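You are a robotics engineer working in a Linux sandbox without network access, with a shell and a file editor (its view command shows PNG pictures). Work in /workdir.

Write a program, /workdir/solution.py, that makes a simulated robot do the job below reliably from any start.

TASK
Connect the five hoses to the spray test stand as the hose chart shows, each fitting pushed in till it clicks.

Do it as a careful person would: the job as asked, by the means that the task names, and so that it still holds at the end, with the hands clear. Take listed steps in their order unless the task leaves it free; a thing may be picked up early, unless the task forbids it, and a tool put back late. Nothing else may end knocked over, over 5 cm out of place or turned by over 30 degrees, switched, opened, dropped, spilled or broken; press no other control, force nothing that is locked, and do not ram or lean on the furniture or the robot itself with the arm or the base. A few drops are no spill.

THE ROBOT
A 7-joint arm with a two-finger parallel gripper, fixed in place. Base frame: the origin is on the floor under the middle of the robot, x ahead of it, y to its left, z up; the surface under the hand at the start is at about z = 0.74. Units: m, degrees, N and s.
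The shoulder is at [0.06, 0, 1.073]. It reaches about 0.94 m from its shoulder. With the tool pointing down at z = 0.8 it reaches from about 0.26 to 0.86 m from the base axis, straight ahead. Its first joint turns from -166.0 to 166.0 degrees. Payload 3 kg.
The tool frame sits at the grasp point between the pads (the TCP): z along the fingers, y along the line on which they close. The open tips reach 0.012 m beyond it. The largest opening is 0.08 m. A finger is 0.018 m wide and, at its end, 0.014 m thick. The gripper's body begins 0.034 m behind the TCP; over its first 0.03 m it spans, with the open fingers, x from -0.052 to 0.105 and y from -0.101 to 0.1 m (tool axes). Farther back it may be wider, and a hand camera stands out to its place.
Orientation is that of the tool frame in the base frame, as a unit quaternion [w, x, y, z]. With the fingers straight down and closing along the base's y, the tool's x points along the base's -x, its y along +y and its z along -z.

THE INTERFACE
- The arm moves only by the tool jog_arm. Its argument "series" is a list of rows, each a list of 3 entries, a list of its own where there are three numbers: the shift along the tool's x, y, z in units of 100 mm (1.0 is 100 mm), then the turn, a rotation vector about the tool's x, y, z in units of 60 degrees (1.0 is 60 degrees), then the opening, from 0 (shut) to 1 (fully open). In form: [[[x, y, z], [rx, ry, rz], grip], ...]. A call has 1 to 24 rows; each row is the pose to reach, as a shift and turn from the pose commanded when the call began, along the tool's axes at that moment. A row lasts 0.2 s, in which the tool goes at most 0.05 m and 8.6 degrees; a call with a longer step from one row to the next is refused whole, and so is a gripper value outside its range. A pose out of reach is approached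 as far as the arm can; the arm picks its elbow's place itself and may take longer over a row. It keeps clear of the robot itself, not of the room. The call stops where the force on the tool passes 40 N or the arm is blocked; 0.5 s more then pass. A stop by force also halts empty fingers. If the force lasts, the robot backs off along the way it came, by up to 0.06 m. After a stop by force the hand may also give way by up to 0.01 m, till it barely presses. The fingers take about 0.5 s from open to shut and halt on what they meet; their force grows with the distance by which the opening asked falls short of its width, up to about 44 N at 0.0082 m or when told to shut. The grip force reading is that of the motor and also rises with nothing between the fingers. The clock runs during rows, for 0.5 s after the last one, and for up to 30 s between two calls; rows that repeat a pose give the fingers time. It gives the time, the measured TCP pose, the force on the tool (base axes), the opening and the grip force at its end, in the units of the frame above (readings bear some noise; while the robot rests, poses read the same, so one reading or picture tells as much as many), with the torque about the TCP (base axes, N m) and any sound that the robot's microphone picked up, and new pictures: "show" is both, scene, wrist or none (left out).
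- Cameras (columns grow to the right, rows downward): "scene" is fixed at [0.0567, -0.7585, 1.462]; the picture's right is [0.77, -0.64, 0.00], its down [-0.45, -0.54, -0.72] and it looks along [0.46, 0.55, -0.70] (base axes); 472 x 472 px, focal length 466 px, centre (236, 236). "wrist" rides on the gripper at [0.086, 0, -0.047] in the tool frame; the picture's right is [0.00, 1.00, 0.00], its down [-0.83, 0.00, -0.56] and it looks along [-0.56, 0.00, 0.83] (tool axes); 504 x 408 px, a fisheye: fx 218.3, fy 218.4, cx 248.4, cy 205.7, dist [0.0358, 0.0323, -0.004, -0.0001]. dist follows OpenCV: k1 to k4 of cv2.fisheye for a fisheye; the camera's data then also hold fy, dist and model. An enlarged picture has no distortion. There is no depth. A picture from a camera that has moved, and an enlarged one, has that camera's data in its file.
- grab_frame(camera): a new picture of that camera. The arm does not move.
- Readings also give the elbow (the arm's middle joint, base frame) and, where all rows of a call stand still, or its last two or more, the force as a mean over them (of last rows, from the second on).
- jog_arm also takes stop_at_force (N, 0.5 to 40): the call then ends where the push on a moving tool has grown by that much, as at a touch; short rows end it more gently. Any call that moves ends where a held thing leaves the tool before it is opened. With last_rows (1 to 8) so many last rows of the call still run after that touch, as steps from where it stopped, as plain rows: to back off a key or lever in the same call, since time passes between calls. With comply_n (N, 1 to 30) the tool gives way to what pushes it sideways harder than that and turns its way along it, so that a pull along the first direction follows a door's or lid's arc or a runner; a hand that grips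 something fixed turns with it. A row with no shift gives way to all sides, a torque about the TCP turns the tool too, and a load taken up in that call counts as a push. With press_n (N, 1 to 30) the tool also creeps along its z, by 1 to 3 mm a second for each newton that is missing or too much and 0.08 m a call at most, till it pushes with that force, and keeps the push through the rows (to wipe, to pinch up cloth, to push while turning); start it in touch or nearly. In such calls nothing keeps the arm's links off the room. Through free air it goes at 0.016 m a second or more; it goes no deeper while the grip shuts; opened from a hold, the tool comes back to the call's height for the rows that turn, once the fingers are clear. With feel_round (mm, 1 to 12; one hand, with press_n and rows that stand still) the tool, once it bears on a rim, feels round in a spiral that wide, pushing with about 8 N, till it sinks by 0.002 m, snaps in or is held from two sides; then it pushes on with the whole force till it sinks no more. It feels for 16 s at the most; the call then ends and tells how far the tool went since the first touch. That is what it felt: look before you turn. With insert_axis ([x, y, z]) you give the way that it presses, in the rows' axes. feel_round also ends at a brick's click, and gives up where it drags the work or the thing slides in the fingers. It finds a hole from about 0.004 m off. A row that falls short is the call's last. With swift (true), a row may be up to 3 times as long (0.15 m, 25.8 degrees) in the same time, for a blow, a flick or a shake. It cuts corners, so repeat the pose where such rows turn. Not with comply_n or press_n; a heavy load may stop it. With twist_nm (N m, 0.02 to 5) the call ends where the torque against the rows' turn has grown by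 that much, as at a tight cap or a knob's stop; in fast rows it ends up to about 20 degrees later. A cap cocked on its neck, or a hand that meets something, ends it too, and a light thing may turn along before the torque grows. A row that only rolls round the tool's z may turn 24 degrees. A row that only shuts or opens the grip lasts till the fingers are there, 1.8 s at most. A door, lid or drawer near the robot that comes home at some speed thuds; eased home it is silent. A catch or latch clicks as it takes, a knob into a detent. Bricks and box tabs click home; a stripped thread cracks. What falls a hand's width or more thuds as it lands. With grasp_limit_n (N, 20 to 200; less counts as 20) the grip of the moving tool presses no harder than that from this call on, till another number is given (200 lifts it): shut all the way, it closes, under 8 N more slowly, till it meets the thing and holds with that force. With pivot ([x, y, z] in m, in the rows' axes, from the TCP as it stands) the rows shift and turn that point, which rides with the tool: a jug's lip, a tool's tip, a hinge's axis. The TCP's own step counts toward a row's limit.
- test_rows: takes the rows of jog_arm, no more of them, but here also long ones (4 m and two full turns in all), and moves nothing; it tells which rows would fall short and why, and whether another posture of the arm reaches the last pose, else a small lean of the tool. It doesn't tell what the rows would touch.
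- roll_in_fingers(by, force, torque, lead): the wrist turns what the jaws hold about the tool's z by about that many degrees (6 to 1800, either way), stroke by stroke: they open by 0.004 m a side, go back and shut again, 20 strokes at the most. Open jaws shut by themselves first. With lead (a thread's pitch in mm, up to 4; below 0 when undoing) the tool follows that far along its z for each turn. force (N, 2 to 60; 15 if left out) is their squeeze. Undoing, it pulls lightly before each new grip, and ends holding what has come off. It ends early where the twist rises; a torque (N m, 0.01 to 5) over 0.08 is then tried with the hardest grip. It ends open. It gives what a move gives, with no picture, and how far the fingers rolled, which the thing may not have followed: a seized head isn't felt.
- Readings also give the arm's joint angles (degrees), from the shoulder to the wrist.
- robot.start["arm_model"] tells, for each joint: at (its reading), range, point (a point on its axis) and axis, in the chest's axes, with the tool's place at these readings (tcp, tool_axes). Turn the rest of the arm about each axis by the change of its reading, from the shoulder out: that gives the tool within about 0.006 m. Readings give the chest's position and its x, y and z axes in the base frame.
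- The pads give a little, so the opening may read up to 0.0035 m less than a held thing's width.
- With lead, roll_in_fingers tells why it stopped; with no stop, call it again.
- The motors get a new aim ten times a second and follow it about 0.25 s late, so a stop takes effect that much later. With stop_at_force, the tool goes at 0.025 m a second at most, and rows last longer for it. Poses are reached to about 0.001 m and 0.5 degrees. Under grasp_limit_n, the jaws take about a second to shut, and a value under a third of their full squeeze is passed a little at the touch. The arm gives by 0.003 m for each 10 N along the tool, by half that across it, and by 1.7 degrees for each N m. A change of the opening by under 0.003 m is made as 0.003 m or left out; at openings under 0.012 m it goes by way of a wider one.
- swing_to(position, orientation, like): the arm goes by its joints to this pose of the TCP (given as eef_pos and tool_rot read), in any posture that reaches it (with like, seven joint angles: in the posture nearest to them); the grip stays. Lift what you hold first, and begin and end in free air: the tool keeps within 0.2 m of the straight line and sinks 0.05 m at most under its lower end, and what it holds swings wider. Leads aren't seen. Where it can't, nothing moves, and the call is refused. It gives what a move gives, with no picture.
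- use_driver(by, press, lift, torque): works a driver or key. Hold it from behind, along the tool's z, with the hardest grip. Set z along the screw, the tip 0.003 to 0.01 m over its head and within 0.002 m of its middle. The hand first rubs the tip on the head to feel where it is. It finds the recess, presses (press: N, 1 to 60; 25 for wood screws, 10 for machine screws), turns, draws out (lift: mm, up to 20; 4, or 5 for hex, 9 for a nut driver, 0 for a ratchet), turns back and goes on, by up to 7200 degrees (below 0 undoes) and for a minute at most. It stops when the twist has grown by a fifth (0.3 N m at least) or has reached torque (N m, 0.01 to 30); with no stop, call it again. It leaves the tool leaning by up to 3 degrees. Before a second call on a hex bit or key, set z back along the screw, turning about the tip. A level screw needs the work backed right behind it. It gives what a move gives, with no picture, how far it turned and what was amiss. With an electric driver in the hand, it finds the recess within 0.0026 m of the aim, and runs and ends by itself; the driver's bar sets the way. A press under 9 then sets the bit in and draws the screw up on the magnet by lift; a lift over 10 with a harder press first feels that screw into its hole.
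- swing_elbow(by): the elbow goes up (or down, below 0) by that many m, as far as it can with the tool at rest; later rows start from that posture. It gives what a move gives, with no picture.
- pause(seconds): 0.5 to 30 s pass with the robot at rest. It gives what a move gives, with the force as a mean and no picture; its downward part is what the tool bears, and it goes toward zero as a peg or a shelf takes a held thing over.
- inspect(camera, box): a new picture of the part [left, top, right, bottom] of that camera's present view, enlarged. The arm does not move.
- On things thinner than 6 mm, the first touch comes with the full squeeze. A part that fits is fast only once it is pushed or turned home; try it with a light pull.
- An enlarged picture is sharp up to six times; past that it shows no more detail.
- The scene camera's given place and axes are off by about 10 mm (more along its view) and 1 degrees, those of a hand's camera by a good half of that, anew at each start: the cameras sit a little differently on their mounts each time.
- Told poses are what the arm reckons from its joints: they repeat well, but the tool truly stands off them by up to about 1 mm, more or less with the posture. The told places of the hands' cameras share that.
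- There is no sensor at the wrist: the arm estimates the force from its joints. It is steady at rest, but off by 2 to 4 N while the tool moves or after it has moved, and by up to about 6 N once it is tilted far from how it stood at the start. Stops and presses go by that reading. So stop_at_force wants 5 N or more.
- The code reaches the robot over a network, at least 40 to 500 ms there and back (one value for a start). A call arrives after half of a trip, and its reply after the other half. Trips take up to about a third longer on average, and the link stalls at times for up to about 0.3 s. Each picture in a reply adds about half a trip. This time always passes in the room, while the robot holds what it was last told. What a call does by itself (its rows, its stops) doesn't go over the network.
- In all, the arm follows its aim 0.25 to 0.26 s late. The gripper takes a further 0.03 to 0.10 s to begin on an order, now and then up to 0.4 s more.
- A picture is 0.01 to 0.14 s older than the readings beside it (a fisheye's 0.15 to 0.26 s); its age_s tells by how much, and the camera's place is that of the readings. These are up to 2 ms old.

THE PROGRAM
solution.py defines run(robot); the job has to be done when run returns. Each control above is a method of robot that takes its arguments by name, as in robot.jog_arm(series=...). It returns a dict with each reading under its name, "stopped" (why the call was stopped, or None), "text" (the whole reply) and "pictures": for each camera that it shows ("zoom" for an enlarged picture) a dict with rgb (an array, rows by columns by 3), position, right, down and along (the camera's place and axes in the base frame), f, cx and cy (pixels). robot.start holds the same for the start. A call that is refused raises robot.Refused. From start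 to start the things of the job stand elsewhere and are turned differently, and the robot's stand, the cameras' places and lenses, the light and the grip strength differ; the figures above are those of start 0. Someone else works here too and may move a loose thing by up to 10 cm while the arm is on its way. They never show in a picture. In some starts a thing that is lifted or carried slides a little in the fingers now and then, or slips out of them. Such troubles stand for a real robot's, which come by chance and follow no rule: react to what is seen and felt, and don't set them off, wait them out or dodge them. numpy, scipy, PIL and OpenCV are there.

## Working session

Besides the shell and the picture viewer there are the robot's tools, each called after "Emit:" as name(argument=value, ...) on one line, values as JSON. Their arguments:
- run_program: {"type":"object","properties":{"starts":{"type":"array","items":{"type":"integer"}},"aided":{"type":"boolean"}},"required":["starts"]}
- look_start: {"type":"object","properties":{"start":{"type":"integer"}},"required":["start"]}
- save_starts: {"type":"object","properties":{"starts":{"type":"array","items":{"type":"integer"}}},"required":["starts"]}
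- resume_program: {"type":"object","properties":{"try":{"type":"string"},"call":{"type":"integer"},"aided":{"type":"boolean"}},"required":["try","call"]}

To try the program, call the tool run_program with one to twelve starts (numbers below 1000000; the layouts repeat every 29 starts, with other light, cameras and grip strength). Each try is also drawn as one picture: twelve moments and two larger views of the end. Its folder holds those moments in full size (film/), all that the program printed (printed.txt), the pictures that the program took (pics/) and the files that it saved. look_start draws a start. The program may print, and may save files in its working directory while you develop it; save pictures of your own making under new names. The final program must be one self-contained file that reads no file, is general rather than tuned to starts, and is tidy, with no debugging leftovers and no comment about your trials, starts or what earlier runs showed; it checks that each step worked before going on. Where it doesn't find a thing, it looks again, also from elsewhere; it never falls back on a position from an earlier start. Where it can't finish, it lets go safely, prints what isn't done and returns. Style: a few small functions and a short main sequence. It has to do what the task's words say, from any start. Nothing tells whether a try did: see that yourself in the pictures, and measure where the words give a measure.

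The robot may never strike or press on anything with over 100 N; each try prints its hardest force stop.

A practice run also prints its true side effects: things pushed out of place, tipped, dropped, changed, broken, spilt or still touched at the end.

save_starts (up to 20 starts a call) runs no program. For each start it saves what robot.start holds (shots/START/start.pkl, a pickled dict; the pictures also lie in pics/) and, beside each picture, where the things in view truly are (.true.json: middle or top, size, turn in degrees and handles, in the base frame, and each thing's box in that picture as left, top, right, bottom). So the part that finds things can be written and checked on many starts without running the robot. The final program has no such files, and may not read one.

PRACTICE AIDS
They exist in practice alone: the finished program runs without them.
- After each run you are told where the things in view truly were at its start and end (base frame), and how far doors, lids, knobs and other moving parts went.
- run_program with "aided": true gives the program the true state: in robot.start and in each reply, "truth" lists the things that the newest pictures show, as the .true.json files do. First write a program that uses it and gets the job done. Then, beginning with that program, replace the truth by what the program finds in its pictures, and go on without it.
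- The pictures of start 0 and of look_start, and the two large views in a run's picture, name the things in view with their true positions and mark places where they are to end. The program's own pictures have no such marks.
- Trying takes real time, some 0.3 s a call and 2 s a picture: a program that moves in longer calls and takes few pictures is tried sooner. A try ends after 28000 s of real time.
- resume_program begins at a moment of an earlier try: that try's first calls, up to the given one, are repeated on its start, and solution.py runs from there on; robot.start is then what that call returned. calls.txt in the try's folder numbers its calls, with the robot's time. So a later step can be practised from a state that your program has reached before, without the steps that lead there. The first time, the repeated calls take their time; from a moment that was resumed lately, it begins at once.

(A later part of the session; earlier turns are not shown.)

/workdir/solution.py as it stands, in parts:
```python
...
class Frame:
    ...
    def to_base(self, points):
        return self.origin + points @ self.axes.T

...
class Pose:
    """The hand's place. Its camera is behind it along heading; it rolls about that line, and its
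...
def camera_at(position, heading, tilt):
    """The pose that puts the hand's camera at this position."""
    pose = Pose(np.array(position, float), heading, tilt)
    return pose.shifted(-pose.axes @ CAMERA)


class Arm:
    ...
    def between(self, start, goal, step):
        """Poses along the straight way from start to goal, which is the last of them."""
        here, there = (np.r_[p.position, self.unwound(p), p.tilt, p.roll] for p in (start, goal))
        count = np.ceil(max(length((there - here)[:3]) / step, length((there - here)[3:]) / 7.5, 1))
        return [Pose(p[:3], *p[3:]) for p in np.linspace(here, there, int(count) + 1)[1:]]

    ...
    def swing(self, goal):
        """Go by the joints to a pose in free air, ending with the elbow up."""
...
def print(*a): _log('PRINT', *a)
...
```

View /workdir/tmp/a.png

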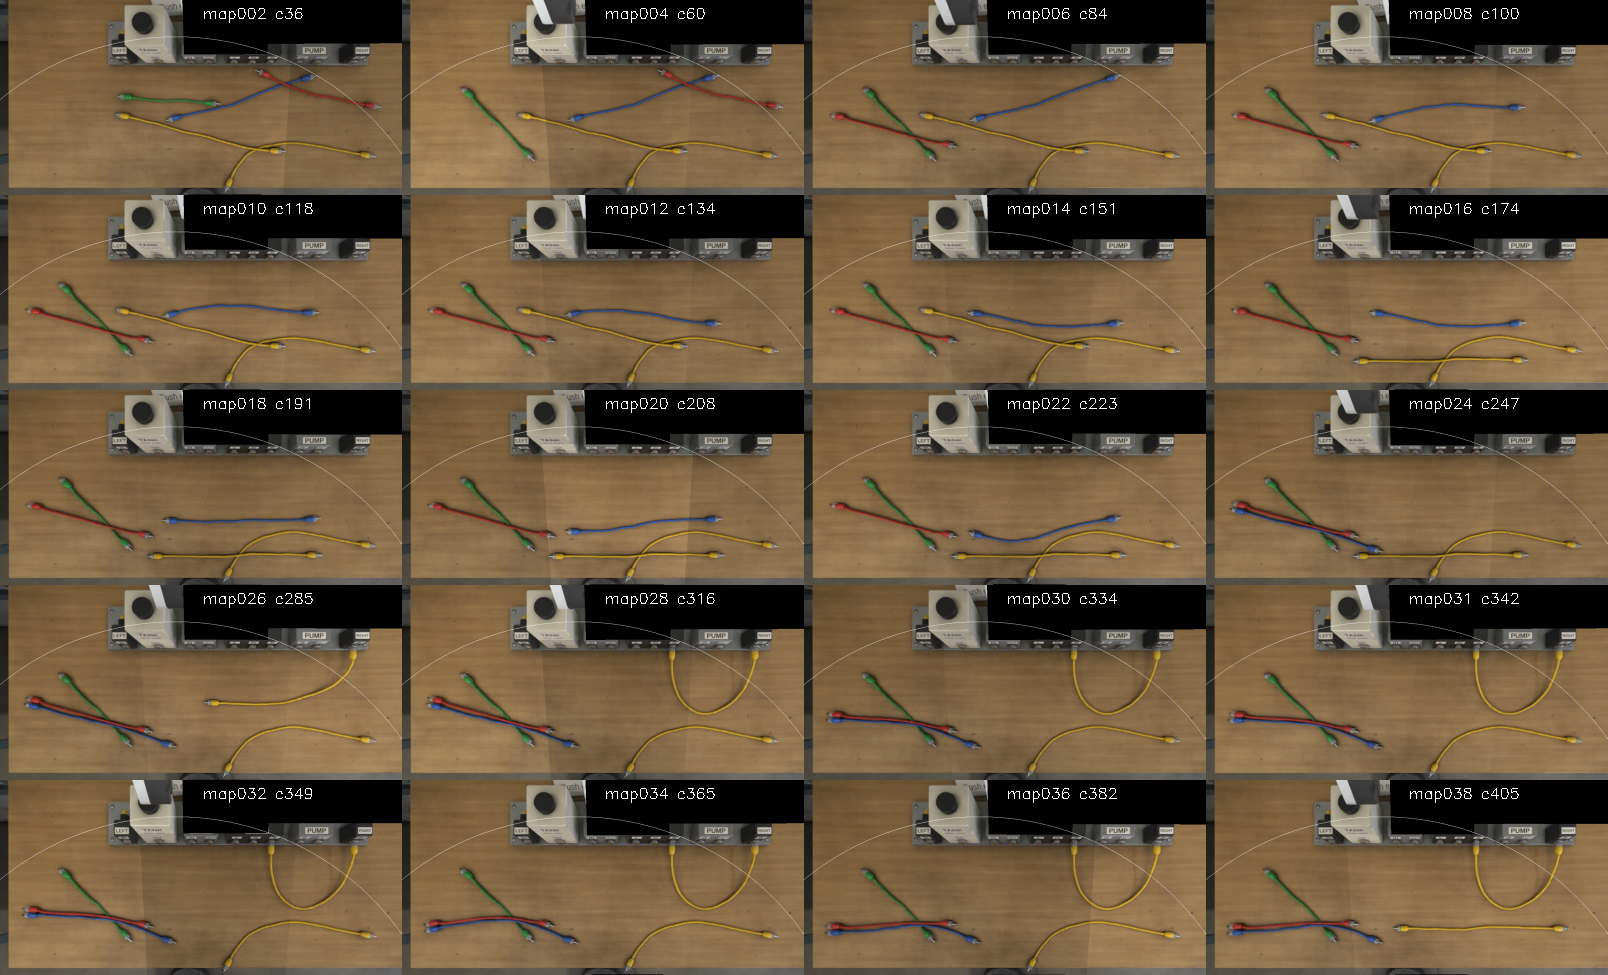

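```bash
cd /workdir; sed -n '328,340p' runs/023_start77/calls.txt | cut -c1-400; for r in runs/023_*; do echo "== $r $(grep -c shift_hose $r/log.txt) shifts $(grep -c rake_out $r/log.txt) rakes"; grep -e PRINT -e "home False" -e "sank" -e "thud" $r/log.txt | cut -c1-150 | grep -v "All five"; done | grep -v "start77" | head -70
```

```text
328 546.8 s swing_to
329 547.8 s jog_arm
330 548.0 s inspect
331 548.4 s inspect
332 548.8 s inspect
333 555.8 s jog_arm
334 557.2 s jog_arm
335 560.4 s swing_to
336 561.4 s jog_arm
337 561.6 s inspect
338 562.0 s inspect
339 562.5 s inspect
340 569.3 s jog_arm
== runs/023_start59 4 shifts 1 rakes
== runs/023_start60 3 shifts 1 rakes
== runs/023_start61 4 shifts 0 rakes
 288   506      jog_arm P(-25.0,-479.6,39.7|0,0,0) F [-7. -2.  0.] w14.8 row 4: it sank and bears again, or is held from tw 
== runs/023_start62 3 shifts 0 rakes
== runs/023_start64 4 shifts 1 rakes
 216   360 PRINT swing refused: it found no way there; nothing moved
 284   467 PRINT swing refused: it found no way there; nothing moved
== runs/023_start65 3 shifts 0 rakes
 270   485      jog_arm P(-24.7,-479.6,40.0|0,0,0) F [-8. -2.  2.] w14.6 row 4: it sank and bears again, or is held from tw 
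== runs/023_start67 4 shifts 1 rakes
== runs/023_start70 3 shifts 1 rakes
  93   136 PRINT Setback: a pose is out of reach
 148   229      jog_arm P(-27.3,-628.8,40.2|0,9,-8) F [-7.  1. -1.] w14.6 row 4: it sank and bears again, or is held from tw 
== runs/023_start71 4 shifts 2 rakes
== runs/023_start75 3 shifts 4 rakes
 243   393 PRINT swing refused: it found no way there; nothing moved
== runs/023_start76 4 shifts 1 rakes
 113   185 PRINT swing refused: it found no way there; nothing moved
 317   522 PRINT swing refused: it found no way there; nothing moved
 335   548 PRINT swing refused: it found no way there; nothing moved
 336   556 PRINT Setback: a pose is out of reach
 343   561 PRINT swing refused: it found no way there; nothing moved
 344   569 PRINT Setback: a pose is out of reach
 350   573 PRINT swing refused: it found no way there; nothing moved
 366   598 PRINT swing refused: it found no way there; nothing moved
 803  1462 PRINT Not connected: LEFT IN, TANK OUT, FILTER IN, FILTER OUT, METER L, METER IN, PUMP IN, PUMP OUT
```

```bash
cd /workdir; cat > dev/e9.py <<'EOF'

def run(robot):
    import pickle
    arm = Arm(robot); arm.frame = Frame(np.array([-0.1303, 0.7294, 0.74]), 90.01)
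    print(robot.start['joint angles'], robot.start['elbow'], arm.pose)
    goal = Pose(np.array([-0.1687, 0.262, 0.17]), 0, 25)
    over = camera_at((-0.16, -0.25, 0.52), 0, -25)
    def sw(goal, like):
        q = Rotation.from_matrix(arm.frame.axes @ goal.axes).as_quat(scalar_first=True)
        try:
            k = dict(like=like) if like else {}
            arm.reading = robot.swing_to(position=arm.frame.to_base(goal.position).tolist(), orientation=q.tolist(), **k)
            print('ok', like, arm.reading['joint angles'], arm.reading['elbow'], arm.reading['clock']); return True
        except robot.Refused as e:
            print('refused', like, e)
    for g in (goal, Pose(np.array([-0.12, 0.256, 0.17]), 0, 0), Pose(np.array([-0.075, 0.273, 0.17]), 58, 0)):
        for like in ([125, 15, 0, 130, 0, 35, 35 - g.heading], None):
            if sw(g, like): arm.swing(over); print('   over', arm.reading['joint angles'])
        mid = arm.between(arm.pose, g, 0.4)
        print(len(mid)); mid = mid[len(mid) // 2]
        arm.swing(mid); print('mid', arm.reading['joint angles']); arm.swing(g); print('goal', arm.reading['joint angles']); arm.swing(over); print('   over', arm.reading['joint angles'])
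EOF
cat src/*.py dev/e9.py > solution.py
```

```text
(no output)
```

Emit:
resume_program(try="023_start77", call=33)

```text
start 77: the program ran to its end; ended at 97 s after 22 calls; force stops 0; side effects: none; picture: runs/024_start77/film.png
truly, at the start (base frame, m): green hose middle [-0.019, 0.631, 0.744]; green hose fitting middle [-0.149, 0.641, 0.748], turned -52.0 degrees; green hose fitting middle [0.111, 0.622, 0.748], turned -34.0 degrees; blue hose middle [0.195, 0.634, 0.743]; blue hose fitting middle [-0.008, 0.577, 0.748], turned -65.0 degrees; blue hose fitting middle [0.395, 0.698, 0.748], turned -65.0 degrees; red hose middle [0.416, 0.652, 0.746]; red hose fitting middle [0.256, 0.71, 0.748], turned -27.0 degrees; red hose fitting middle [0.581, 0.614, 0.748], turned -87.0 degrees; yellow hose middle [0.071, 0.529, 0.745]; yellow hose fitting middle [-0.158, 0.586, 0.748], turned -104.0 degrees; yellow hose fitting middle [0.301, 0.482, 0.748], turned -4.0 degrees; yellow hose middle [0.339, 0.479, 0.743]; yellow hose fitting middle [0.155, 0.38, 0.748], turned -23.0 degrees; yellow hose fitting middle [0.567, 0.469, 0.748], turned -99.0 degrees
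truly, at the end (base frame, m): green hose middle [-0.019, 0.631, 0.744]; green hose fitting middle [-0.149, 0.641, 0.748], turned -52.0 degrees; green hose fitting middle [0.111, 0.622, 0.748], turned -34.0 degrees; blue hose middle [0.195, 0.634, 0.743]; blue hose fitting middle [-0.008, 0.577, 0.748], turned -65.0 degrees; blue hose fitting middle [0.395, 0.698, 0.748], turned -65.0 degrees; red hose middle [0.416, 0.652, 0.746]; red hose fitting middle [0.256, 0.71, 0.748], turned -27.0 degrees; red hose fitting middle [0.581, 0.614, 0.748], turned -87.0 degrees; yellow hose middle [0.071, 0.529, 0.745]; yellow hose fitting middle [-0.158, 0.586, 0.748], turned -104.0 degrees; yellow hose fitting middle [0.301, 0.482, 0.748], turned -4.0 degrees; yellow hose middle [0.339, 0.479, 0.743]; yellow hose fitting middle [0.155, 0.38, 0.748], turned -23.0 degrees; yellow hose fitting middle [0.567, 0.469, 0.748], turned -99.0 degrees
[86.2, 44.5, -2.0, 32.7, -1.4, 127.4, -6.3] [0.0809, 0.2801, 1.2402] Pose(position=array([-0.10184365, -0.25008223,  0.441     ]), heading=np.float64(0.08653581387906666), tilt=np.float64(-24.749980870499712), roll=np.float64(-0.06179662575571047))
refused [125, 15, 0, 130, 0, 35, 35] it found no way there; nothing moved
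ok None [98.4, 41.1, 38.4, 97.4, -62.7, 43.8, 81.0] [-0.028, 0.2459, 1.269] 54.4
   over [87.5, 46.8, -6.6, 28.8, 1.9, 129.4, -7.3]
7
mid [115.5, 15.4, -3.9, 105.8, -0.4, 55.6, 21.8]
swing refused: it found no way there; nothing moved
goal [106.2, 37.4, 28.1, 98.4, -54.8, 39.1, 77.4]
   over [82.6, 46.7, 8.0, 29.0, -7.7, 129.4, -4.0]
refused [125, 15, 0, 130, 0, 35, 35] it found no way there; nothing moved
ok None [105.2, 52.8, 32.6, 69.1, -28.0, 65.8, 48.7] [-0.0597, 0.2718, 1.2091] 70.9
   over [82.0, 46.6, 10.0, 29.2, -9.3, 129.3, -3.6]
4
swing refused: it found no way there; nothing moved
mid [103.7, 34.8, 17.2, 82.9, -7.1, 69.3, 31.0]
swing refused: it found no way there; nothing moved
goal [108.4, 51.7, 27.4, 68.6, -23.3, 65.2, 46.8]
   over [83.1, 45.2, 6.6, 31.9, -6.6, 128.1, -4.1]
refused [125, 15, 0, 130, 0, 35, -23] it found no way there; nothing moved
ok None [109.6, 74.8, 52.0, 33.6, -50.2, 83.9, -12.4] [-0.108, 0.278, 1.1071] 84.9
   over [85.0, 47.2, 1.5, 28.0, -3.6, 129.7, -5.4]
9
mid [108.0, 33.7, 3.4, 74.3, -4.0, 82.8, -10.3]
swing refused: it found no way there; nothing moved
goal [111.7, 69.7, 37.5, 38.1, -35.7, 79.4, -13.7]
   over [86.2, 47.0, -2.6, 28.3, -0.5, 129.6, -6.3]
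```

```bash
cd /workdir; ls; wc -l src/*.py; ls runs | tail -30
```

```text
dev
keep
pics
runs
shots
solution.py
src
start0
tmp
   49 src/00_head.py
   83 src/10_geom.py
  147 src/20_arm.py
   90 src/30_stand.py
  235 src/40_map.py
  224 src/50_plan.py
   77 src/55_survey.py
  179 src/60_act.py
  101 src/70_main.py
 1185 total
019_start11
019_start16
019_start20
019_start29
019_start8
020_start16
020_start29
021_start16
021_start29
022_start34
022_start37
022_start39
022_start40
022_start44
022_start49
022_start51
022_start54
023_start59
023_start60
023_start61
023_start62
023_start64
023_start65
023_start67
023_start70
023_start71
023_start75
023_start76
023_start77
024_start77
```

```bash
cd /workdir; cat src/00_head.py src/10_geom.py src/20_arm.py
```

```text
"""Connect the five hoses of the spray test stand.

Lengths are in m and angles in degrees. Once the stand is found, all places are given in its
frame: the origin lies on the table under the leftmost port, x points into the ports, y to the
left and z up. A heading is a direction in that frame; 0 points into the ports.
"""
import itertools
from collections import namedtuple
from dataclasses import dataclass, replace

import cv2
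import numpy as np
from scipy import ndimage, optimize
from scipy.spatial.transform import Rotation

# The stand: its ports from left to right, and its parts as (x0, x1, y0, y1, top, colour).
PORT_NAMES = ["LEFT IN", "TANK OUT", "FILTER IN", "FILTER OUT", "METER L", "METER IN", "METER R",
              "PUMP IN", "PUMP OUT", "RIGHT IN"]
PORT_HEIGHT = 0.036
PORTS = np.array([[0, -y / 1000, PORT_HEIGHT] for y in (0, 90, 180, 230, 300, 350, 400, 480, 530, 630)])
WOOD, STEEL, WHITE, BLACK = (150, 110, 65), (115, 115, 115), (205, 200, 185), (35, 35, 35)
PARTS = [(0.004, 0.125, -0.700, 0.070, 0.012, STEEL),
         (0.008, 0.050, -0.021, 0.021, 0.068, BLACK),
         (0.008, 0.100, -0.136, -0.044, 0.132, WHITE),
         (0.037, 0.071, -0.107, -0.073, 0.142, BLACK),
         (0.008, 0.050, -0.251, -0.159, 0.068, STEEL),
         (0.065, 0.101, -0.223, -0.187, 0.108, (35, 65, 160)),
         (0.008, 0.050, -0.421, -0.279, 0.068, BLACK),
         (0.008, 0.050, -0.551, -0.459, 0.068, STEEL),
         (0.050, 0.110, -0.526, -0.484, 0.062, BLACK),
         (0.008, 0.050, -0.651, -0.609, 0.068, BLACK)]
LABELS = [(0.014, 0.032, -y - w, -y + w, 0.0685, WHITE)
          for y, w in ((0, 0.016), (0.205, 0.03), (0.35, 0.03), (0.505, 0.03), (0.63, 0.016))]
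TABLE_GUESS, TABLE_FRONT, TABLE_LEFT = 0.74, -0.358, 0.365

# The arm in the base frame, and the hand in the tool's axes.
SHOULDER, ARM_STIFFNESS = np.array([0.06, 0.0, 1.073]), 3000
FULL_OPENING, FITTING_OPENING = 0.08, 0.024
TIP_GAP, CLEAR_HEIGHT = 0.001, 0.17
CAMERA = np.array([0.086, 0.0, -0.047])
CAMERA_AXES = np.array([[0.0, 1.0, 0.0], [-0.827, 0.0, -0.562], [-0.562, 0.0, 0.827]]).T

# The hoses. A tint is a colour's (red / green, green / blue) in logarithms, taken against the table's wood.
CHART = [("yellow", 6, 9), ("red", 5, 8), ("blue", 3, 7), ("green", 1, 2), ("yellow", 0, 4)]
HOSE_LENGTH = {"green": 0.216, "blue": 0.376, "red": 0.296, "yellow": 0.427}
TINTS = {"green": (-1.0, 0.31), "blue": (-0.65, -0.9), "red": (0.83, -0.22), "yellow": (0.0, 0.93),
         "grey": (-0.2, -0.33), "wood": (0.0, 0.0)}
LAYER = {name: index for index, name in enumerate(TINTS)}
HOSE_RADIUS, FITTING_RADIUS, FITTING_LENGTH, NIPPLE = 0.003, 0.0075, 0.045, 0.013


# ---------------------------------------------------------------- geometry and cameras

def turn(axis, degrees):
    """The matrix, or the matrices, of turns about the x, y or z axis."""
    i, j = {"x": (1, 2), "y": (2, 0), "z": (0, 1)}[axis]
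    matrix = np.tile(np.eye(3), (*np.shape(degrees), 1, 1))
    matrix[..., i, i] = matrix[..., j, j] = np.cos(np.radians(degrees))
    matrix[..., j, i] = np.sin(np.radians(degrees))
    matrix[..., i, j] = -matrix[..., j, i]
    return matrix


def direction(heading):
    return turn("z", heading)[..., 0]


def length(vectors):
    return np.linalg.norm(vectors, axis=-1)


def heading_of(vector):
    return np.degrees(np.arctan2(vector[..., 1], vector[..., 0]))


def wrap(angle, low=-180.0):
    return (angle - low) % 360 + low


def up(height):
    return np.array([0.0, 0.0, height])


def grid(xs, ys, z):
    """Points of a level plane, with x along the rows and y along the columns."""
    return np.stack(np.broadcast_arrays(xs[:, None], ys[None, :], z), -1)


@dataclass
class Frame:
    origin: np.ndarray
    yaw: float

    def __post_init__(self):
        self.axes = turn("z", self.yaw)

    def to_base(self, points):
        return self.origin + points @ self.axes.T

    def from_base(self, points):
        return (points - self.origin) @ self.axes


BASE = Frame(np.zeros(3), 0.0)


class View:
    """A picture with its camera placed in a frame; mount is the camera's shift and turn on its mount."""

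    def __init__(self, picture, frame=BASE, mount=np.zeros(6)):
        self.picture, self.rgb = picture, picture["rgb"]
        axes = Rotation.from_matrix(np.array([picture[k] for k in ("right", "down", "along")]).T).as_matrix()
        self.position = frame.from_base(picture["position"] + axes @ mount[:3])
        self.axes = frame.axes.T @ axes @ Rotation.from_rotvec(mount[3:]).as_matrix()

    def project(self, points):
        local = (points - self.position) @ self.axes
        flat = local[..., :2] / np.maximum(local[..., 2:], 1e-4)
        if "dist" in self.picture:
            radius = np.maximum(np.linalg.norm(flat, axis=-1, keepdims=True), 1e-9)
            angle = np.arctan(radius)
            flat = flat / radius * angle * np.polyval([*self.picture["dist"][::-1], 1], angle ** 2)
        return flat * self.picture["f"] + (self.picture["cx"], self.picture["cy"])

    def shows(self, points, border=0):
        pixels = self.project(points)
        return ((pixels > border) & (pixels < np.array(self.rgb.shape[1::-1]) - border)).all(-1)

    def sample(self, points, image=None):
        """The colours at a two-dimensional array of points."""
        pixels = (self.project(points) - 0.5).astype(np.float32)
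        return cv2.remap(self.rgb if image is None else image, pixels[..., 0], pixels[..., 1], cv2.INTER_LINEAR)


# ---------------------------------------------------------------- the arm

class Trouble(Exception):
    """A step did not work out; the job goes on from a fresh look."""


@dataclass
class Pose:
    """The hand's place. Its camera is behind it along heading; it rolls about that line, and its
    fingers lean forward by tilt."""
    position: np.ndarray
    heading: float = 0.0
    tilt: float = 0.0
    roll: float = 0.0

    @property
    def axes(self):
        return turn("z", self.heading) @ turn("x", self.roll) @ turn("y", 180 - self.tilt)

    def shifted(self, by):
        return replace(self, position=self.position + by)

    def at_height(self, z):
        return self.shifted(up(z - self.position[2]))


def camera_at(position, heading, tilt):
    """The pose that puts the hand's camera at this position."""
    pose = Pose(np.array(position, float), heading, tilt)
    return pose.shifted(-pose.axes @ CAMERA)


class Arm:
    def __init__(self, robot):
        self.robot, self.reading = robot, robot.start
        self.frame, self.mount = BASE, np.zeros(6)
        self.opening = FULL_OPENING
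        self.wide_picture = robot.start["pictures"].get("wrist")

    @property
    def position(self):
        return self.frame.from_base(np.array(self.reading["eef_pos"]))

    @property
    def axes(self):
        return self.frame.axes.T @ Rotation.from_quat(self.reading["tool_rot"], scalar_first=True).as_matrix()

    @property
    def pose(self):
        heading, roll, pitch = Rotation.from_matrix(self.axes).as_euler("ZXY", degrees=True)
        return Pose(self.position, heading, wrap(180 - pitch), roll)

    @property
    def force(self):
        return np.array(self.reading.get("mean force", self.reading["force"])) @ self.frame.axes

    @property
    def width(self):
        return self.reading["width"]

    def bearing(self, position):
        """The heading from the robot's base toward a position."""
        return heading_of(position - self.frame.from_base(np.zeros(3)))

    def unwound(self, pose):
        """The pose's heading, counted the way round that the last joint can turn to it."""
        return wrap(pose.heading, self.bearing(pose.position) - 135)

    def reaches(self, pose):
        """Whether the wrist's distance from the shoulder and the last joint's angle allow this pose."""
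        along, *across = ((pose.position - self.frame.from_base(SHOULDER)) @ pose.axes)[::-1]
        span = np.hypot(along - 0.2104, np.hypot(*across) - 0.088)
        return 0.222 < span < 0.705 and abs(self.unwound(pose) - self.bearing(pose.position) - 45) < 155

    def within_reach(self, pose):
        """The pose itself, or else the nearest one farther from or nearer to the robot that the arm reaches."""
        shifts = sorted(np.arange(-0.1, 0.101, 0.01), key=abs)
        options = [pose.shifted(shift * direction(self.bearing(pose.position))) for shift in shifts]
        return next(filter(self.reaches, options), pose)

    def between(self, start, goal, step):
        """Poses along the straight way from start to goal, which is the last of them."""
        here, there = (np.r_[p.position, self.unwound(p), p.tilt, p.roll] for p in (start, goal))
        count = np.ceil(max(length((there - here)[:3]) / step, length((there - here)[3:]) / 7.5, 1))
        return [Pose(p[:3], *p[3:]) for p in np.linspace(here, there, int(count) + 1)[1:]]

    def jog(self, shifts, turns=None, **options):
        """One call of jog_arm, with shifts and turns (rotation vectors) in the tool's axes."""
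        turns = np.zeros((len(shifts), 3)) if turns is None else turns
        rows = [[(np.array(s) * 10).tolist(), (np.array(t) / 60).tolist(), self.opening / FULL_OPENING]
                for s, t in zip(shifts, turns)]
        self.reading = self.robot.jog_arm(series=rows, **options)
        return "a pose is out of reach" if "out of reach" in self.reading["text"] else self.reading["stopped"]

    def travel(self, *goals, step=0.04, **options):
        """Go by straight lines through these poses; tells why the move was stopped, or None."""
        poses = [pose for start, goal in zip((self.pose, *goals), goals) for pose in self.between(start, goal, step)]
        for first in range(0, len(poses), 24):
            position, axes, rows = self.position, self.axes, poses[first:first + 24]
            stopped = self.jog([(p.position - position) @ axes for p in rows],
                               [Rotation.from_matrix(axes.T @ p.axes).as_rotvec(degrees=True) for p in rows], **options)
            if stopped:
                return stopped

    def move(self, *goals, **options):
        stopped = self.travel(*goals, **options)
        if stopped:
            raise Trouble(stopped)

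    def settle(self, goal):
        """Take out what is left between the hand and a pose that it has just gone to."""
        for _ in range(2):
            if length(goal.position - self.position) > 0.0005:
                self.move(goal)

    def swing(self, goal):
        """Go by the joints to a pose in free air, ending with the elbow up."""
        place = self.frame.to_base(goal.position)
        shoulder = heading_of(place)
        like = [shoulder, 15, 0, 130, 0, 35, self.bearing(goal.position) - self.unwound(goal)]
        orientation = Rotation.from_matrix(self.frame.axes @ goal.axes).as_quat(scalar_first=True)
        try:
            self.reading = self.robot.swing_to(position=place.tolist(), orientation=orientation.tolist(), like=like)
        except self.robot.Refused as refusal:
            print("swing refused:", refusal)
            return self.move(goal)
        if self.reading["stopped"]:
            raise Trouble(self.reading["stopped"])

    def rest(self):
        self.jog(np.zeros((1, 3)))

    def grip(self, opening, **options):
        self.opening = opening
        self.jog(np.zeros((2, 3)), **options)

    def look(self, points):
        """An enlarged picture of the hand's camera that takes in these points."""
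        wide = dict(self.wide_picture, position=self.frame.to_base(self.position + self.axes @ CAMERA))
        wide.update(zip(("right", "down", "along"), (self.frame.axes @ self.axes @ CAMERA_AXES).T))
        pixels = View(wide, self.frame, self.mount).project(np.reshape(points, (-1, 3)))
        size = wide["rgb"].shape[1::-1]
        box = np.r_[np.clip(pixels.min(0), 0, np.subtract(size, 20)), np.clip(pixels.max(0), 20, size)]
        picture = self.robot.inspect(camera="wrist", box=[int(round(b)) for b in box])["pictures"]["zoom"]
        return View(picture, self.frame, self.mount)
```

```bash
cd /workdir; cat src/50_plan.py
```

```text
# ---------------------------------------------------------------- planning grips and ways

def points_of(*ranges):
    """All points made of these x, y and z, given in mm."""
    return np.array(list(itertools.product(*ranges))) / 1000


FINGER = np.vstack([points_of(np.linspace(-9, 9, 5), np.linspace(0, 14, 4), [12]),
                    points_of([-9, 0, 9], [0, 8, 16], [4]), points_of([-9, 9], [0, 10, 20], [-10, -22])])
HAND = np.vstack([points_of([-20, 0, 20], np.linspace(-101, 101, 25), [-34]),
                  points_of([-32, 32], np.linspace(-101, 101, 15), [-50, -75]),
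                  points_of([-52], [-16, 0, 16], [-46, -85]), points_of([75, 86, 97, 107], range(-21, 22, 7), [-47])])
BODY = 0.031


def hand_is_clear(layout, pose, opening, past_hoses=False):
    """The hand's body may brush hoses that are up in the air; with past_hoses, so may its fingers."""
    finger = FINGER + (0, opening / 2, 0)
    parts = ((np.vstack([finger, finger * (1, -1, 1)]), layout.firm if past_hoses else layout.heights), (HAND, layout.firm))
    placed = ((pose.position + points @ pose.axes.T, heights) for points, heights in parts)
    return all((points[:, 2] > map_value(heights, points)).all() for points, heights in placed)


def low_pose(point, heading, tilt):
    """The hand over a point, with its fingertips just above the table."""
    lowest = 0.012 * np.cos(np.radians(tilt)) + 0.009 * np.sin(np.radians(abs(tilt)))
    return Pose(np.array([point[0], point[1], lowest + TIP_GAP]), heading, tilt)


def can_come_down(arm, layout, pose, opening):
    return arm.reaches(pose) and arm.reaches(pose.shifted(up(0.04))) and hand_is_clear(layout, pose, opening)


def hose_place(fitting, behind):
    """The point so far behind a fitting's tip, and the heading toward the tip there."""
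    if behind < FITTING_LENGTH:
        return fitting.point(behind), fitting.heading
    index = np.clip(round((behind - FITTING_LENGTH) / HOSE_STEP), 2, len(fitting.hose) - 3)
    return fitting.hose[index], heading_of(fitting.hose[index - 2] - fitting.hose[index + 2])


@dataclass
class Hold:
    """A grip on a fitting or on its hose, so far behind the tip. If flipped, the hand's camera is on the tip's side."""
    fitting: Fitting
    behind: float = BODY
    tilt: float = 0.0
    flipped: bool = False
    skew: float = 0.0

    @property
    def on_fitting(self):
        return self.behind < FITTING_LENGTH

    @property
    def thickness(self):
        return 2 * (FITTING_RADIUS if self.on_fitting else HOSE_RADIUS)

    @property
    def opening(self):
        skew = np.radians(abs(self.skew))
        return (self.thickness + 0.009) / np.cos(skew) + 0.018 * np.tan(skew)

    @property
    def pose(self):
        point, heading = hose_place(self.fitting, self.behind)
        return low_pose(point, heading + self.skew + 180 * self.flipped, self.tilt)

    def laid_at(self, tip, heading):
        """The hand's pose when the held end lies straight on the table, with this tip and heading."""
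        return low_pose(tip - self.behind * direction(heading), heading + 180 * self.flipped, self.tilt)

    def hanging(self, pose, share):
        """The pose from which the whole hose hangs in the air, back from this one by a share of its length."""
        tail = self.fitting.whole_length - self.behind + 0.02
        return pose.shifted(-share * tail * direction(pose.heading + 180 * self.flipped)).at_height(tail)

    def overstretch(self, pose):
        """By how much the hose is too short to reach from its plugged end to the hand."""
        if not self.fitting.tethered:
            return 0.0
        span = pose.position - 0.03 * direction(pose.heading + 180 * self.flipped) - self.fitting.mate.point(0.065)
        return max(length(span) + 0.1 + self.behind - self.fitting.whole_length, 0.0)


def body_hold(fitting, tilt):
    """The hold for plugging a fitting in; leaning fingers take it farther back."""
    return Hold(fitting, BODY + 0.00016 * tilt, tilt)


def at_port(port, depth, tilt, roll):
    """The pose that holds a fitting, taken with this tilt, with its tip so deep in a port."""
    held = body_hold(None, tilt).laid_at(np.zeros(3), 0).position - up(FITTING_RADIUS)
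    return Pose(PORTS[port] + (depth, 0, 0) + turn("x", roll) @ held, 0.0, tilt, roll)


def port_leans(arm, layout, port):
    """The tilts and rolls with which the hand can push a fitting home in a port, the most upright first."""
    leans = sorted(itertools.product(range(0, 29, 2), range(-20, 21, 4)), key=lambda lean: lean[0] + 1.2 * abs(lean[1]))
    leans = [lean for lean in leans if arm.reaches(at_port(port, NIPPLE + 0.012, *lean))
             and hand_is_clear(layout, at_port(port, NIPPLE + 0.001, *lean), FITTING_OPENING, past_hoses=True)]
    return [lean for lean in leans if lean[0] <= leans[0][0] + 12]


def side_of(port):
    """1 for the left port of a hose, -1 for its right one."""
    return 1 if any(port == left for _, left, _ in CHART) else -1


def plan_plug(arm, layout, fitting, port):
    """The tilt and roll with which a fitting can be taken from where it lies to a port, or None.

    A hose that is plugged in at its other end has to bend into a plain bow on the way, with no curl.
    """
    for tilt, roll in port_leans(arm, layout, port) if fitting.fit > 0.65 else ():
        pose = body_hold(fitting, tilt).pose
        curls = fitting.tethered and side_of(port) * arm.unwound(pose) < -90
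        if not curls and can_come_down(arm, layout, pose, FITTING_OPENING):
            return tilt, roll


def plan_way(arm, layout, hold, start, goal):
    """A pose by way of which the hand gets from start to goal low, clear of the stand and without tugging."""
    def cost(via):
        poses = arm.between(start, via, 0.015) + arm.between(via, goal, 0.015)
        blocked = any(not arm.reaches(p) or not hand_is_clear(layout, p, 0.016) for p in poses)
        return via.position[2] + 0.001 * len(poses) + 10 * max(map(hold.overstretch, poses)) + 10 * blocked

    poses, options = [start] + arm.between(start, goal, 0.01), []
    for part, turned, out, z in itertools.product((0, 0.5, 1), (0, 0.5, 1), (0, 0.05), (0.07, 0.10, 0.13)):
        place, lean = (poses[round(share * (len(poses) - 1))] for share in (part, turned))
        options.append(replace(lean, position=place.at_height(z).position - (out, 0, 0)))
    via = min(options, key=cost)
    if cost(via) > 10:
        raise Trouble("no clear way was found")
    return via


def free_holds(arm, layout, fitting, chance):
    """The holds at or near this fitting for which the hand has room, with their costs, the best first."""
    options, farthest = [], fitting.whole_length / 2 if fitting.tethered else 0.1
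    behinds = [BODY] * bool(fitting.fit > 0.65) + list(np.arange(0.06, farthest + 0.005, 0.01))
    for behind, tilt, flipped, skew in itertools.product(behinds, (0, 10, -10), (False, True), (0, -15, 15, -30, 30)):
        hold = Hold(fitting, behind, tilt, flipped, skew)
        if not (hold.on_fitting and skew) and not (flipped and 0 < hose_place(fitting, behind)[1] < 135):
            options.append((behind + 0.00008 * skew ** 2 + 0.004 * abs(tilt) + 0.02 * flipped + chance(), hold))
    options.sort(key=lambda option: option[0])
    return (option for option in options if can_come_down(arm, layout, option[1].pose, option[1].opening))


def in_work_area(points, colour, margin=0.0):
    """Whether points lie where a hose of this colour hinders plugging the ones whose turn comes earlier."""
    left_end = 0.1 if colour == CHART[-1][0] else -0.06
    return (points[..., 0] > -0.21 - margin) & (points[..., 1] < left_end + margin)


def parking_lanes(layout, fitting):
    """Straight lanes for a loose hose outside the work area, as (cost, tip, heading), the best first.

    The longest hoses go along the table's front, the others to the left of the stand.
    """
    if fitting.whole_length > 0.5:
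        tips, headings = points_of(range(-300, -235, 10), range(-720, -550, 20), [0]), np.array([-90])
    else:
        tips, headings = points_of(range(-140, 181, 20), range(140, 311, 10), [0]), np.arange(0, 91, 15)
    tips, headings = np.repeat(tips, len(headings), 0), np.tile(headings, len(tips))
    lines = tips[:, None] - np.linspace(0, fitting.whole_length, 25)[:, None] * direction(headings)[:, None]
    edge = np.minimum(lines[..., 0] - TABLE_FRONT, TABLE_LEFT - lines[..., 1]).min(1)
    rooms = map_value(layout.room_beside(fitting), lines)
    costs = (4 * (0.055 - rooms[:, :4]).clip(0).max(1) + 3 * (0.05 - rooms).clip(0).mean(1) + (0.09 - edge).clip(0)
             + 0.1 * np.abs(tips[:, 1]) + 0.0004 * headings.clip(0))
    for other in set(layout.loose) - {fitting, fitting.mate}:
        costs += 2 * (0.05 - length(lines - other.point(BODY)).min(1)).clip(0)
    fits = (edge > 0.05) & ~in_work_area(lines, fitting.colour, 0.025).any(1)
    return [(costs[index], tips[index], headings[index]) for index in np.argsort(costs) if fits[index]]


def resting_places(layout, fitting):
    """Places for a half plugged hose's loose end where it stays put, as (cost, tip, heading), the best first."""
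    room, side, places = layout.room_beside(fitting), -side_of(fitting.mate.port), []
    for swing, share in itertools.product(range(-20, 81, 5), (0.76, 0.82, 0.88)):
        tip = PORTS[fitting.mate.port] * (1, 1, 0) + share * fitting.whole_length * direction(side * (180 - swing))
        heading = side * (180 - swing * (3.6 - 2.5 * share))
        body = tip - BODY * direction(heading)
        if TABLE_FRONT + 0.05 < body[0] < -0.11:
            places.append((0.3 * abs(body[0] + 0.16) + 6 * max(0.045 - map_value(room, body), 0)
                           + 2 * max(0.03 - length(tip - fitting.tip), 0), tip, heading))
    return sorted(places, key=lambda place: place[0])


Shift = namedtuple("Shift", "cost hold goal")
Rake = namedtuple("Rake", "cost hold start end")


def plan_shift(arm, layout, fitting, chance):
    """The best way to take a hose by this end and lay it where it is out of the way and easy to grip, or None."""
    places = (resting_places if fitting.tethered else parking_lanes)(layout, fitting)
    places = sorted(((cost + chance(), *place) for cost, *place in places), key=lambda place: place[0])
    covered = 1 - layout.seen.share(fitting.colour, fitting.hose).min()
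    for (cost, hold), (place_cost, tip, heading) in itertools.product(
            itertools.islice(free_holds(arm, layout, fitting, chance), 12), places):
        goal = hold.laid_at(tip, heading)
        regrip = body_hold(None, 0).laid_at(tip, heading)
        if (abs(arm.unwound(goal) - arm.unwound(hold.pose)) < 225 and arm.reaches(regrip.shifted(-0.02 * direction(heading)))
                and arm.reaches(regrip.shifted(0.02 * direction(heading))) and (fitting.tethered or arm.reaches(hold.hanging(goal, 1)))
                and can_come_down(arm, layout, goal.shifted(up(0.01)), 0.016)):
            return Shift(cost + place_cost + 0.2 * covered, hold, goal)


def plan_rake(arm, layout, fitting, chance):
    """The best way to draw a hose away from the stand with shut fingers, or None."""
    room, options = layout.room_beside(fitting), []
    for behind, gap, tilt in itertools.product(
            np.arange(0.06, fitting.whole_length / 2 + 0.005, 0.01), (0.015, 0.021, 0.029), (10, 15, 0, 25)):
        point, heading = hose_place(fitting, behind)
        if point[0] > -0.22 and point[2] < 0.01 and 35 < abs(heading) < 145:
            start = low_pose(point + (gap, 0, 0), 0, tilt)
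            end = low_pose((min(point[0] - 0.025, -0.115), point[1]), 0, tilt)
            swept = (map_value(room, np.linspace(point, end.position - (0.035, 0, 0), 12)) < 0.012).mean()
            options.append(Rake(0.3 + behind + 1.5 * swept + gap + chance(), Hold(fitting, behind), start, end))
    options.sort(key=lambda rake: rake.cost)
    return next((rake for rake in options if can_come_down(arm, layout, rake.start, 0) and arm.reaches(rake.end)), None)
```

```bash
cd /workdir; cat src/55_survey.py src/70_main.py
```

```text
# ---------------------------------------------------------------- looking

def box_round(centre, *half_sizes):
    return centre + np.array(list(itertools.product((-1, 1), repeat=3))) * half_sizes


def locate_stand(arm):
    """Find the stand roughly in the scene picture, and then better from above with the hand's camera."""
    picture = arm.robot.start["pictures"]["scene"]
    for _ in range(3):
        arm.frame, _ = search_stand(View(picture))
        arm.swing(camera_at((-0.15, PORTS[5, 1] + 0.05, 0.42), 0, -10))
        above = View(arm.robot.grab_frame(camera="wrist")["pictures"]["wrist"])
        for guess in (arm.frame, None):
            frame, score = search_stand(above, guess)
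            if score > 0.62:
                arm.frame = frame
                return
        picture = arm.robot.grab_frame(camera="scene")["pictures"]["scene"]
    raise Trouble("the stand was not found")


def look_at_ports(arm):
    """Pictures of the ports from several sides."""
    pictures = []
    for y, heading, tilt, distance in ((-0.56, -10, 24, 0.22), (-0.50, -38, 5, 0.24), (-0.44, 25, 5, 0.24),
                                       (-0.28, 0, 0, 0.22), (-0.14, -30, 0, 0.24), (-0.09, 30, 0, 0.24)):
        target = np.array([0, y, PORT_HEIGHT])
        elevation = np.radians(46 - tilt)
        pose = camera_at(target - distance * (direction(heading) * np.cos(elevation) - up(np.sin(elevation))),
                         heading, tilt)
        (arm.move if pictures else arm.swing)(pose)
        arm.rest()
        pictures.append(arm.look(box_round(target, 0.0, 0.11, 0.02)).picture)
    return pictures


def look_at_table(arm, aside=0.0):
    rise(arm)
    arm.swing(camera_at((-0.16, -0.25 + aside, 0.52), 0, -25))
    arm.rest()
    return Map([arm.look(box_round((x, y, 0), x + 0.38, half_width, 0))
                for x, y, half_width in ((-0.11, 0.16, 0.24), (-0.17, -0.64, 0.22), (-0.17, -0.25, 0.2))])


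def look_closely(arm, pose):
    """Go over a pose, and map what lies round it."""
    arm.swing(arm.within_reach(pose.at_height(CLEAR_HEIGHT)))
    arm.rest()
    return Map([arm.look(box_round(pose.position * (1, 1, 0), 0.07, 0.07, 0))])


def feel_table(arm):
    """The table's height in the base frame, felt with shut fingers at a bare spot."""
    room = cv2.distanceTransform(np.uint8(height_map(look_at_table(arm), []) == 0), cv2.DIST_L2, 5)
    spots = [low_pose(p, 0, 0) for p in points_of(range(-270, -70, 20), range(-700, 100, 20))]
    spot = max((s for s in spots if arm.reaches(s) and arm.reaches(s.at_height(CLEAR_HEIGHT))),
               key=lambda s: min(map_value(room, s.position), 60) - 20 * abs(s.position[1] - PORTS[5, 1]))
    arm.swing(spot.at_height(CLEAR_HEIGHT))
    arm.opening = 0.0
    arm.move(spot.shifted(up(0.02)))
    if not arm.travel(spot.shifted(up(-0.012)), step=0.0015, stop_at_force=6):
        raise Trouble("the table was not felt")
    return arm.frame.origin[2] + arm.position[2] - (spot.position[2] - TIP_GAP)


def survey(arm):
    """Place the stand and the hand's camera well enough to hit the ports."""
    locate_stand(arm)
    pictures = look_at_ports(arm)
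    arm.frame, arm.mount, _ = fit_ports(pictures, arm.frame, arm.mount, 0.02)
    arm.frame, arm.mount, holes = fit_ports(pictures, arm.frame, arm.mount, 0.006)
    if holes < 10:
        raise Trouble("too few ports were seen")
    arm.frame, arm.mount, _ = fit_ports(pictures, arm.frame, arm.mount, 0.006, table=feel_table(arm))


# ---------------------------------------------------------------- the job

RANDOM = np.random.default_rng(0)


def misplaced(layout, clicked):
    """A fitting that sticks in a port but is not home or does not belong there, or None."""
    for colour, *ports in CHART[::-1]:
        for port, partner in (ports, ports[::-1]):
            fitting = layout.plugged.get(port)
            if not fitting:
                continue
            other = layout.plugged.get(partner)
            wrong_mate = fitting.mate is not other and (fitting.tethered or (other and other.colour == colour))
            if fitting.colour != colour or wrong_mate or port not in clicked or fitting.tip[0] < NIPPLE - 0.0032:
                return fitting


def in_the_way(fitting):
    return in_work_area(np.vstack([fitting.hose, fitting.tip, fitting.mate.tip]), fitting.colour).any()


def rearrange(arm, layout, ends, chance, spared=()):
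    """Shift or rake a hose by one of these ends, and rather not by a spared one; tells whether that could be done."""
    moves = [move for end in ends for plan in (plan_shift, plan_rake) if (move := plan(arm, layout, end, chance))]
    best = min(moves, key=lambda move: move.cost + 0.5 * (move.hold.fitting in spared), default=None)
    if best:
        (shift_hose if isinstance(best, Shift) else rake_out)(arm, layout, best)
    return bool(best)


def next_step(arm, layout, hose, setbacks):
    """Clear the way for a hose of the chart, or plug one of its ends in and tell the port."""
    def chance():
        return RANDOM.uniform(0, 0.002 + 0.03 * setbacks)

    colour, left, right = hose
    loose = [end for end in layout.loose if not end.tethered]
    blocking = list(filter(in_the_way, loose))
    port = left if right in layout.plugged else right
    ends = ([layout.plugged[begun].mate for begun in (left, right) if begun in layout.plugged]
            or [end for end in blocking if end.colour == colour] or [end for end in loose if end.colour == colour])
    ends.sort(key=lambda end: (-round((end.tip + end.mate.tip)[0], 3), end.tip[1]))
    alone = any(set(blocking) <= {end, end.mate} for end in ends)
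    if not alone and setbacks % 6 < 4 and rearrange(arm, layout, blocking, chance, ends if len(ends) == 2 else ()):
        return None
    for end in ends if setbacks % 6 != 3 else ():
        lean = plan_plug(arm, layout, end, port)
        if lean:
            plug(arm, layout, end, port, lean)
            return port
    if not (rearrange(arm, layout, ends, chance) or rearrange(arm, layout, loose, chance)):
        raise Trouble(f"the {colour} hose cannot be got at")


def connect_hoses(arm, clicked):
    """Look and take one step, over and over, till a look shows every port filled as the chart asks."""
    setbacks = idle_steps = 0
    for _ in range(36):
        try:
            layout = Layout(look_at_table(arm, aside=(0, 0.05, -0.05)[setbacks // 2 % 3]), clicked)
            clicked &= set(layout.plugged)
            wrong, to_do = misplaced(layout, clicked), [hose for hose in CHART if not clicked.issuperset(hose[1:])]
            if wrong:
                clicked.discard(wrong.port)
                unplug(arm, layout, wrong)
            elif not to_do or idle_steps > 30:
                return
            elif (port := next_step(arm, layout, to_do[0], setbacks + max(idle_steps - 12, 0))) is not None:
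                clicked.add(port)
                idle_steps = -1
            setbacks = 0
        except Trouble as trouble:
            print("Setback:", trouble)
            recover(arm)
            setbacks += 1
        idle_steps += 1


def recover(arm):
    for _ in range(2):
        try:
            return let_go(arm)
        except Trouble:
            arm.grip(max(arm.opening, FITTING_OPENING))


def run(robot):
    arm, clicked = Arm(robot), set()
    for _ in range(3):
        try:
            survey(arm)
            connect_hoses(arm, clicked)
            break
        except Trouble as trouble:
            print("Setback:", trouble)
    recover(arm)
    missing = [name for port, name in enumerate(PORT_NAMES) if port not in clicked]
    print("Not connected: " + ", ".join(missing) if missing else "All five hoses are connected.")
```

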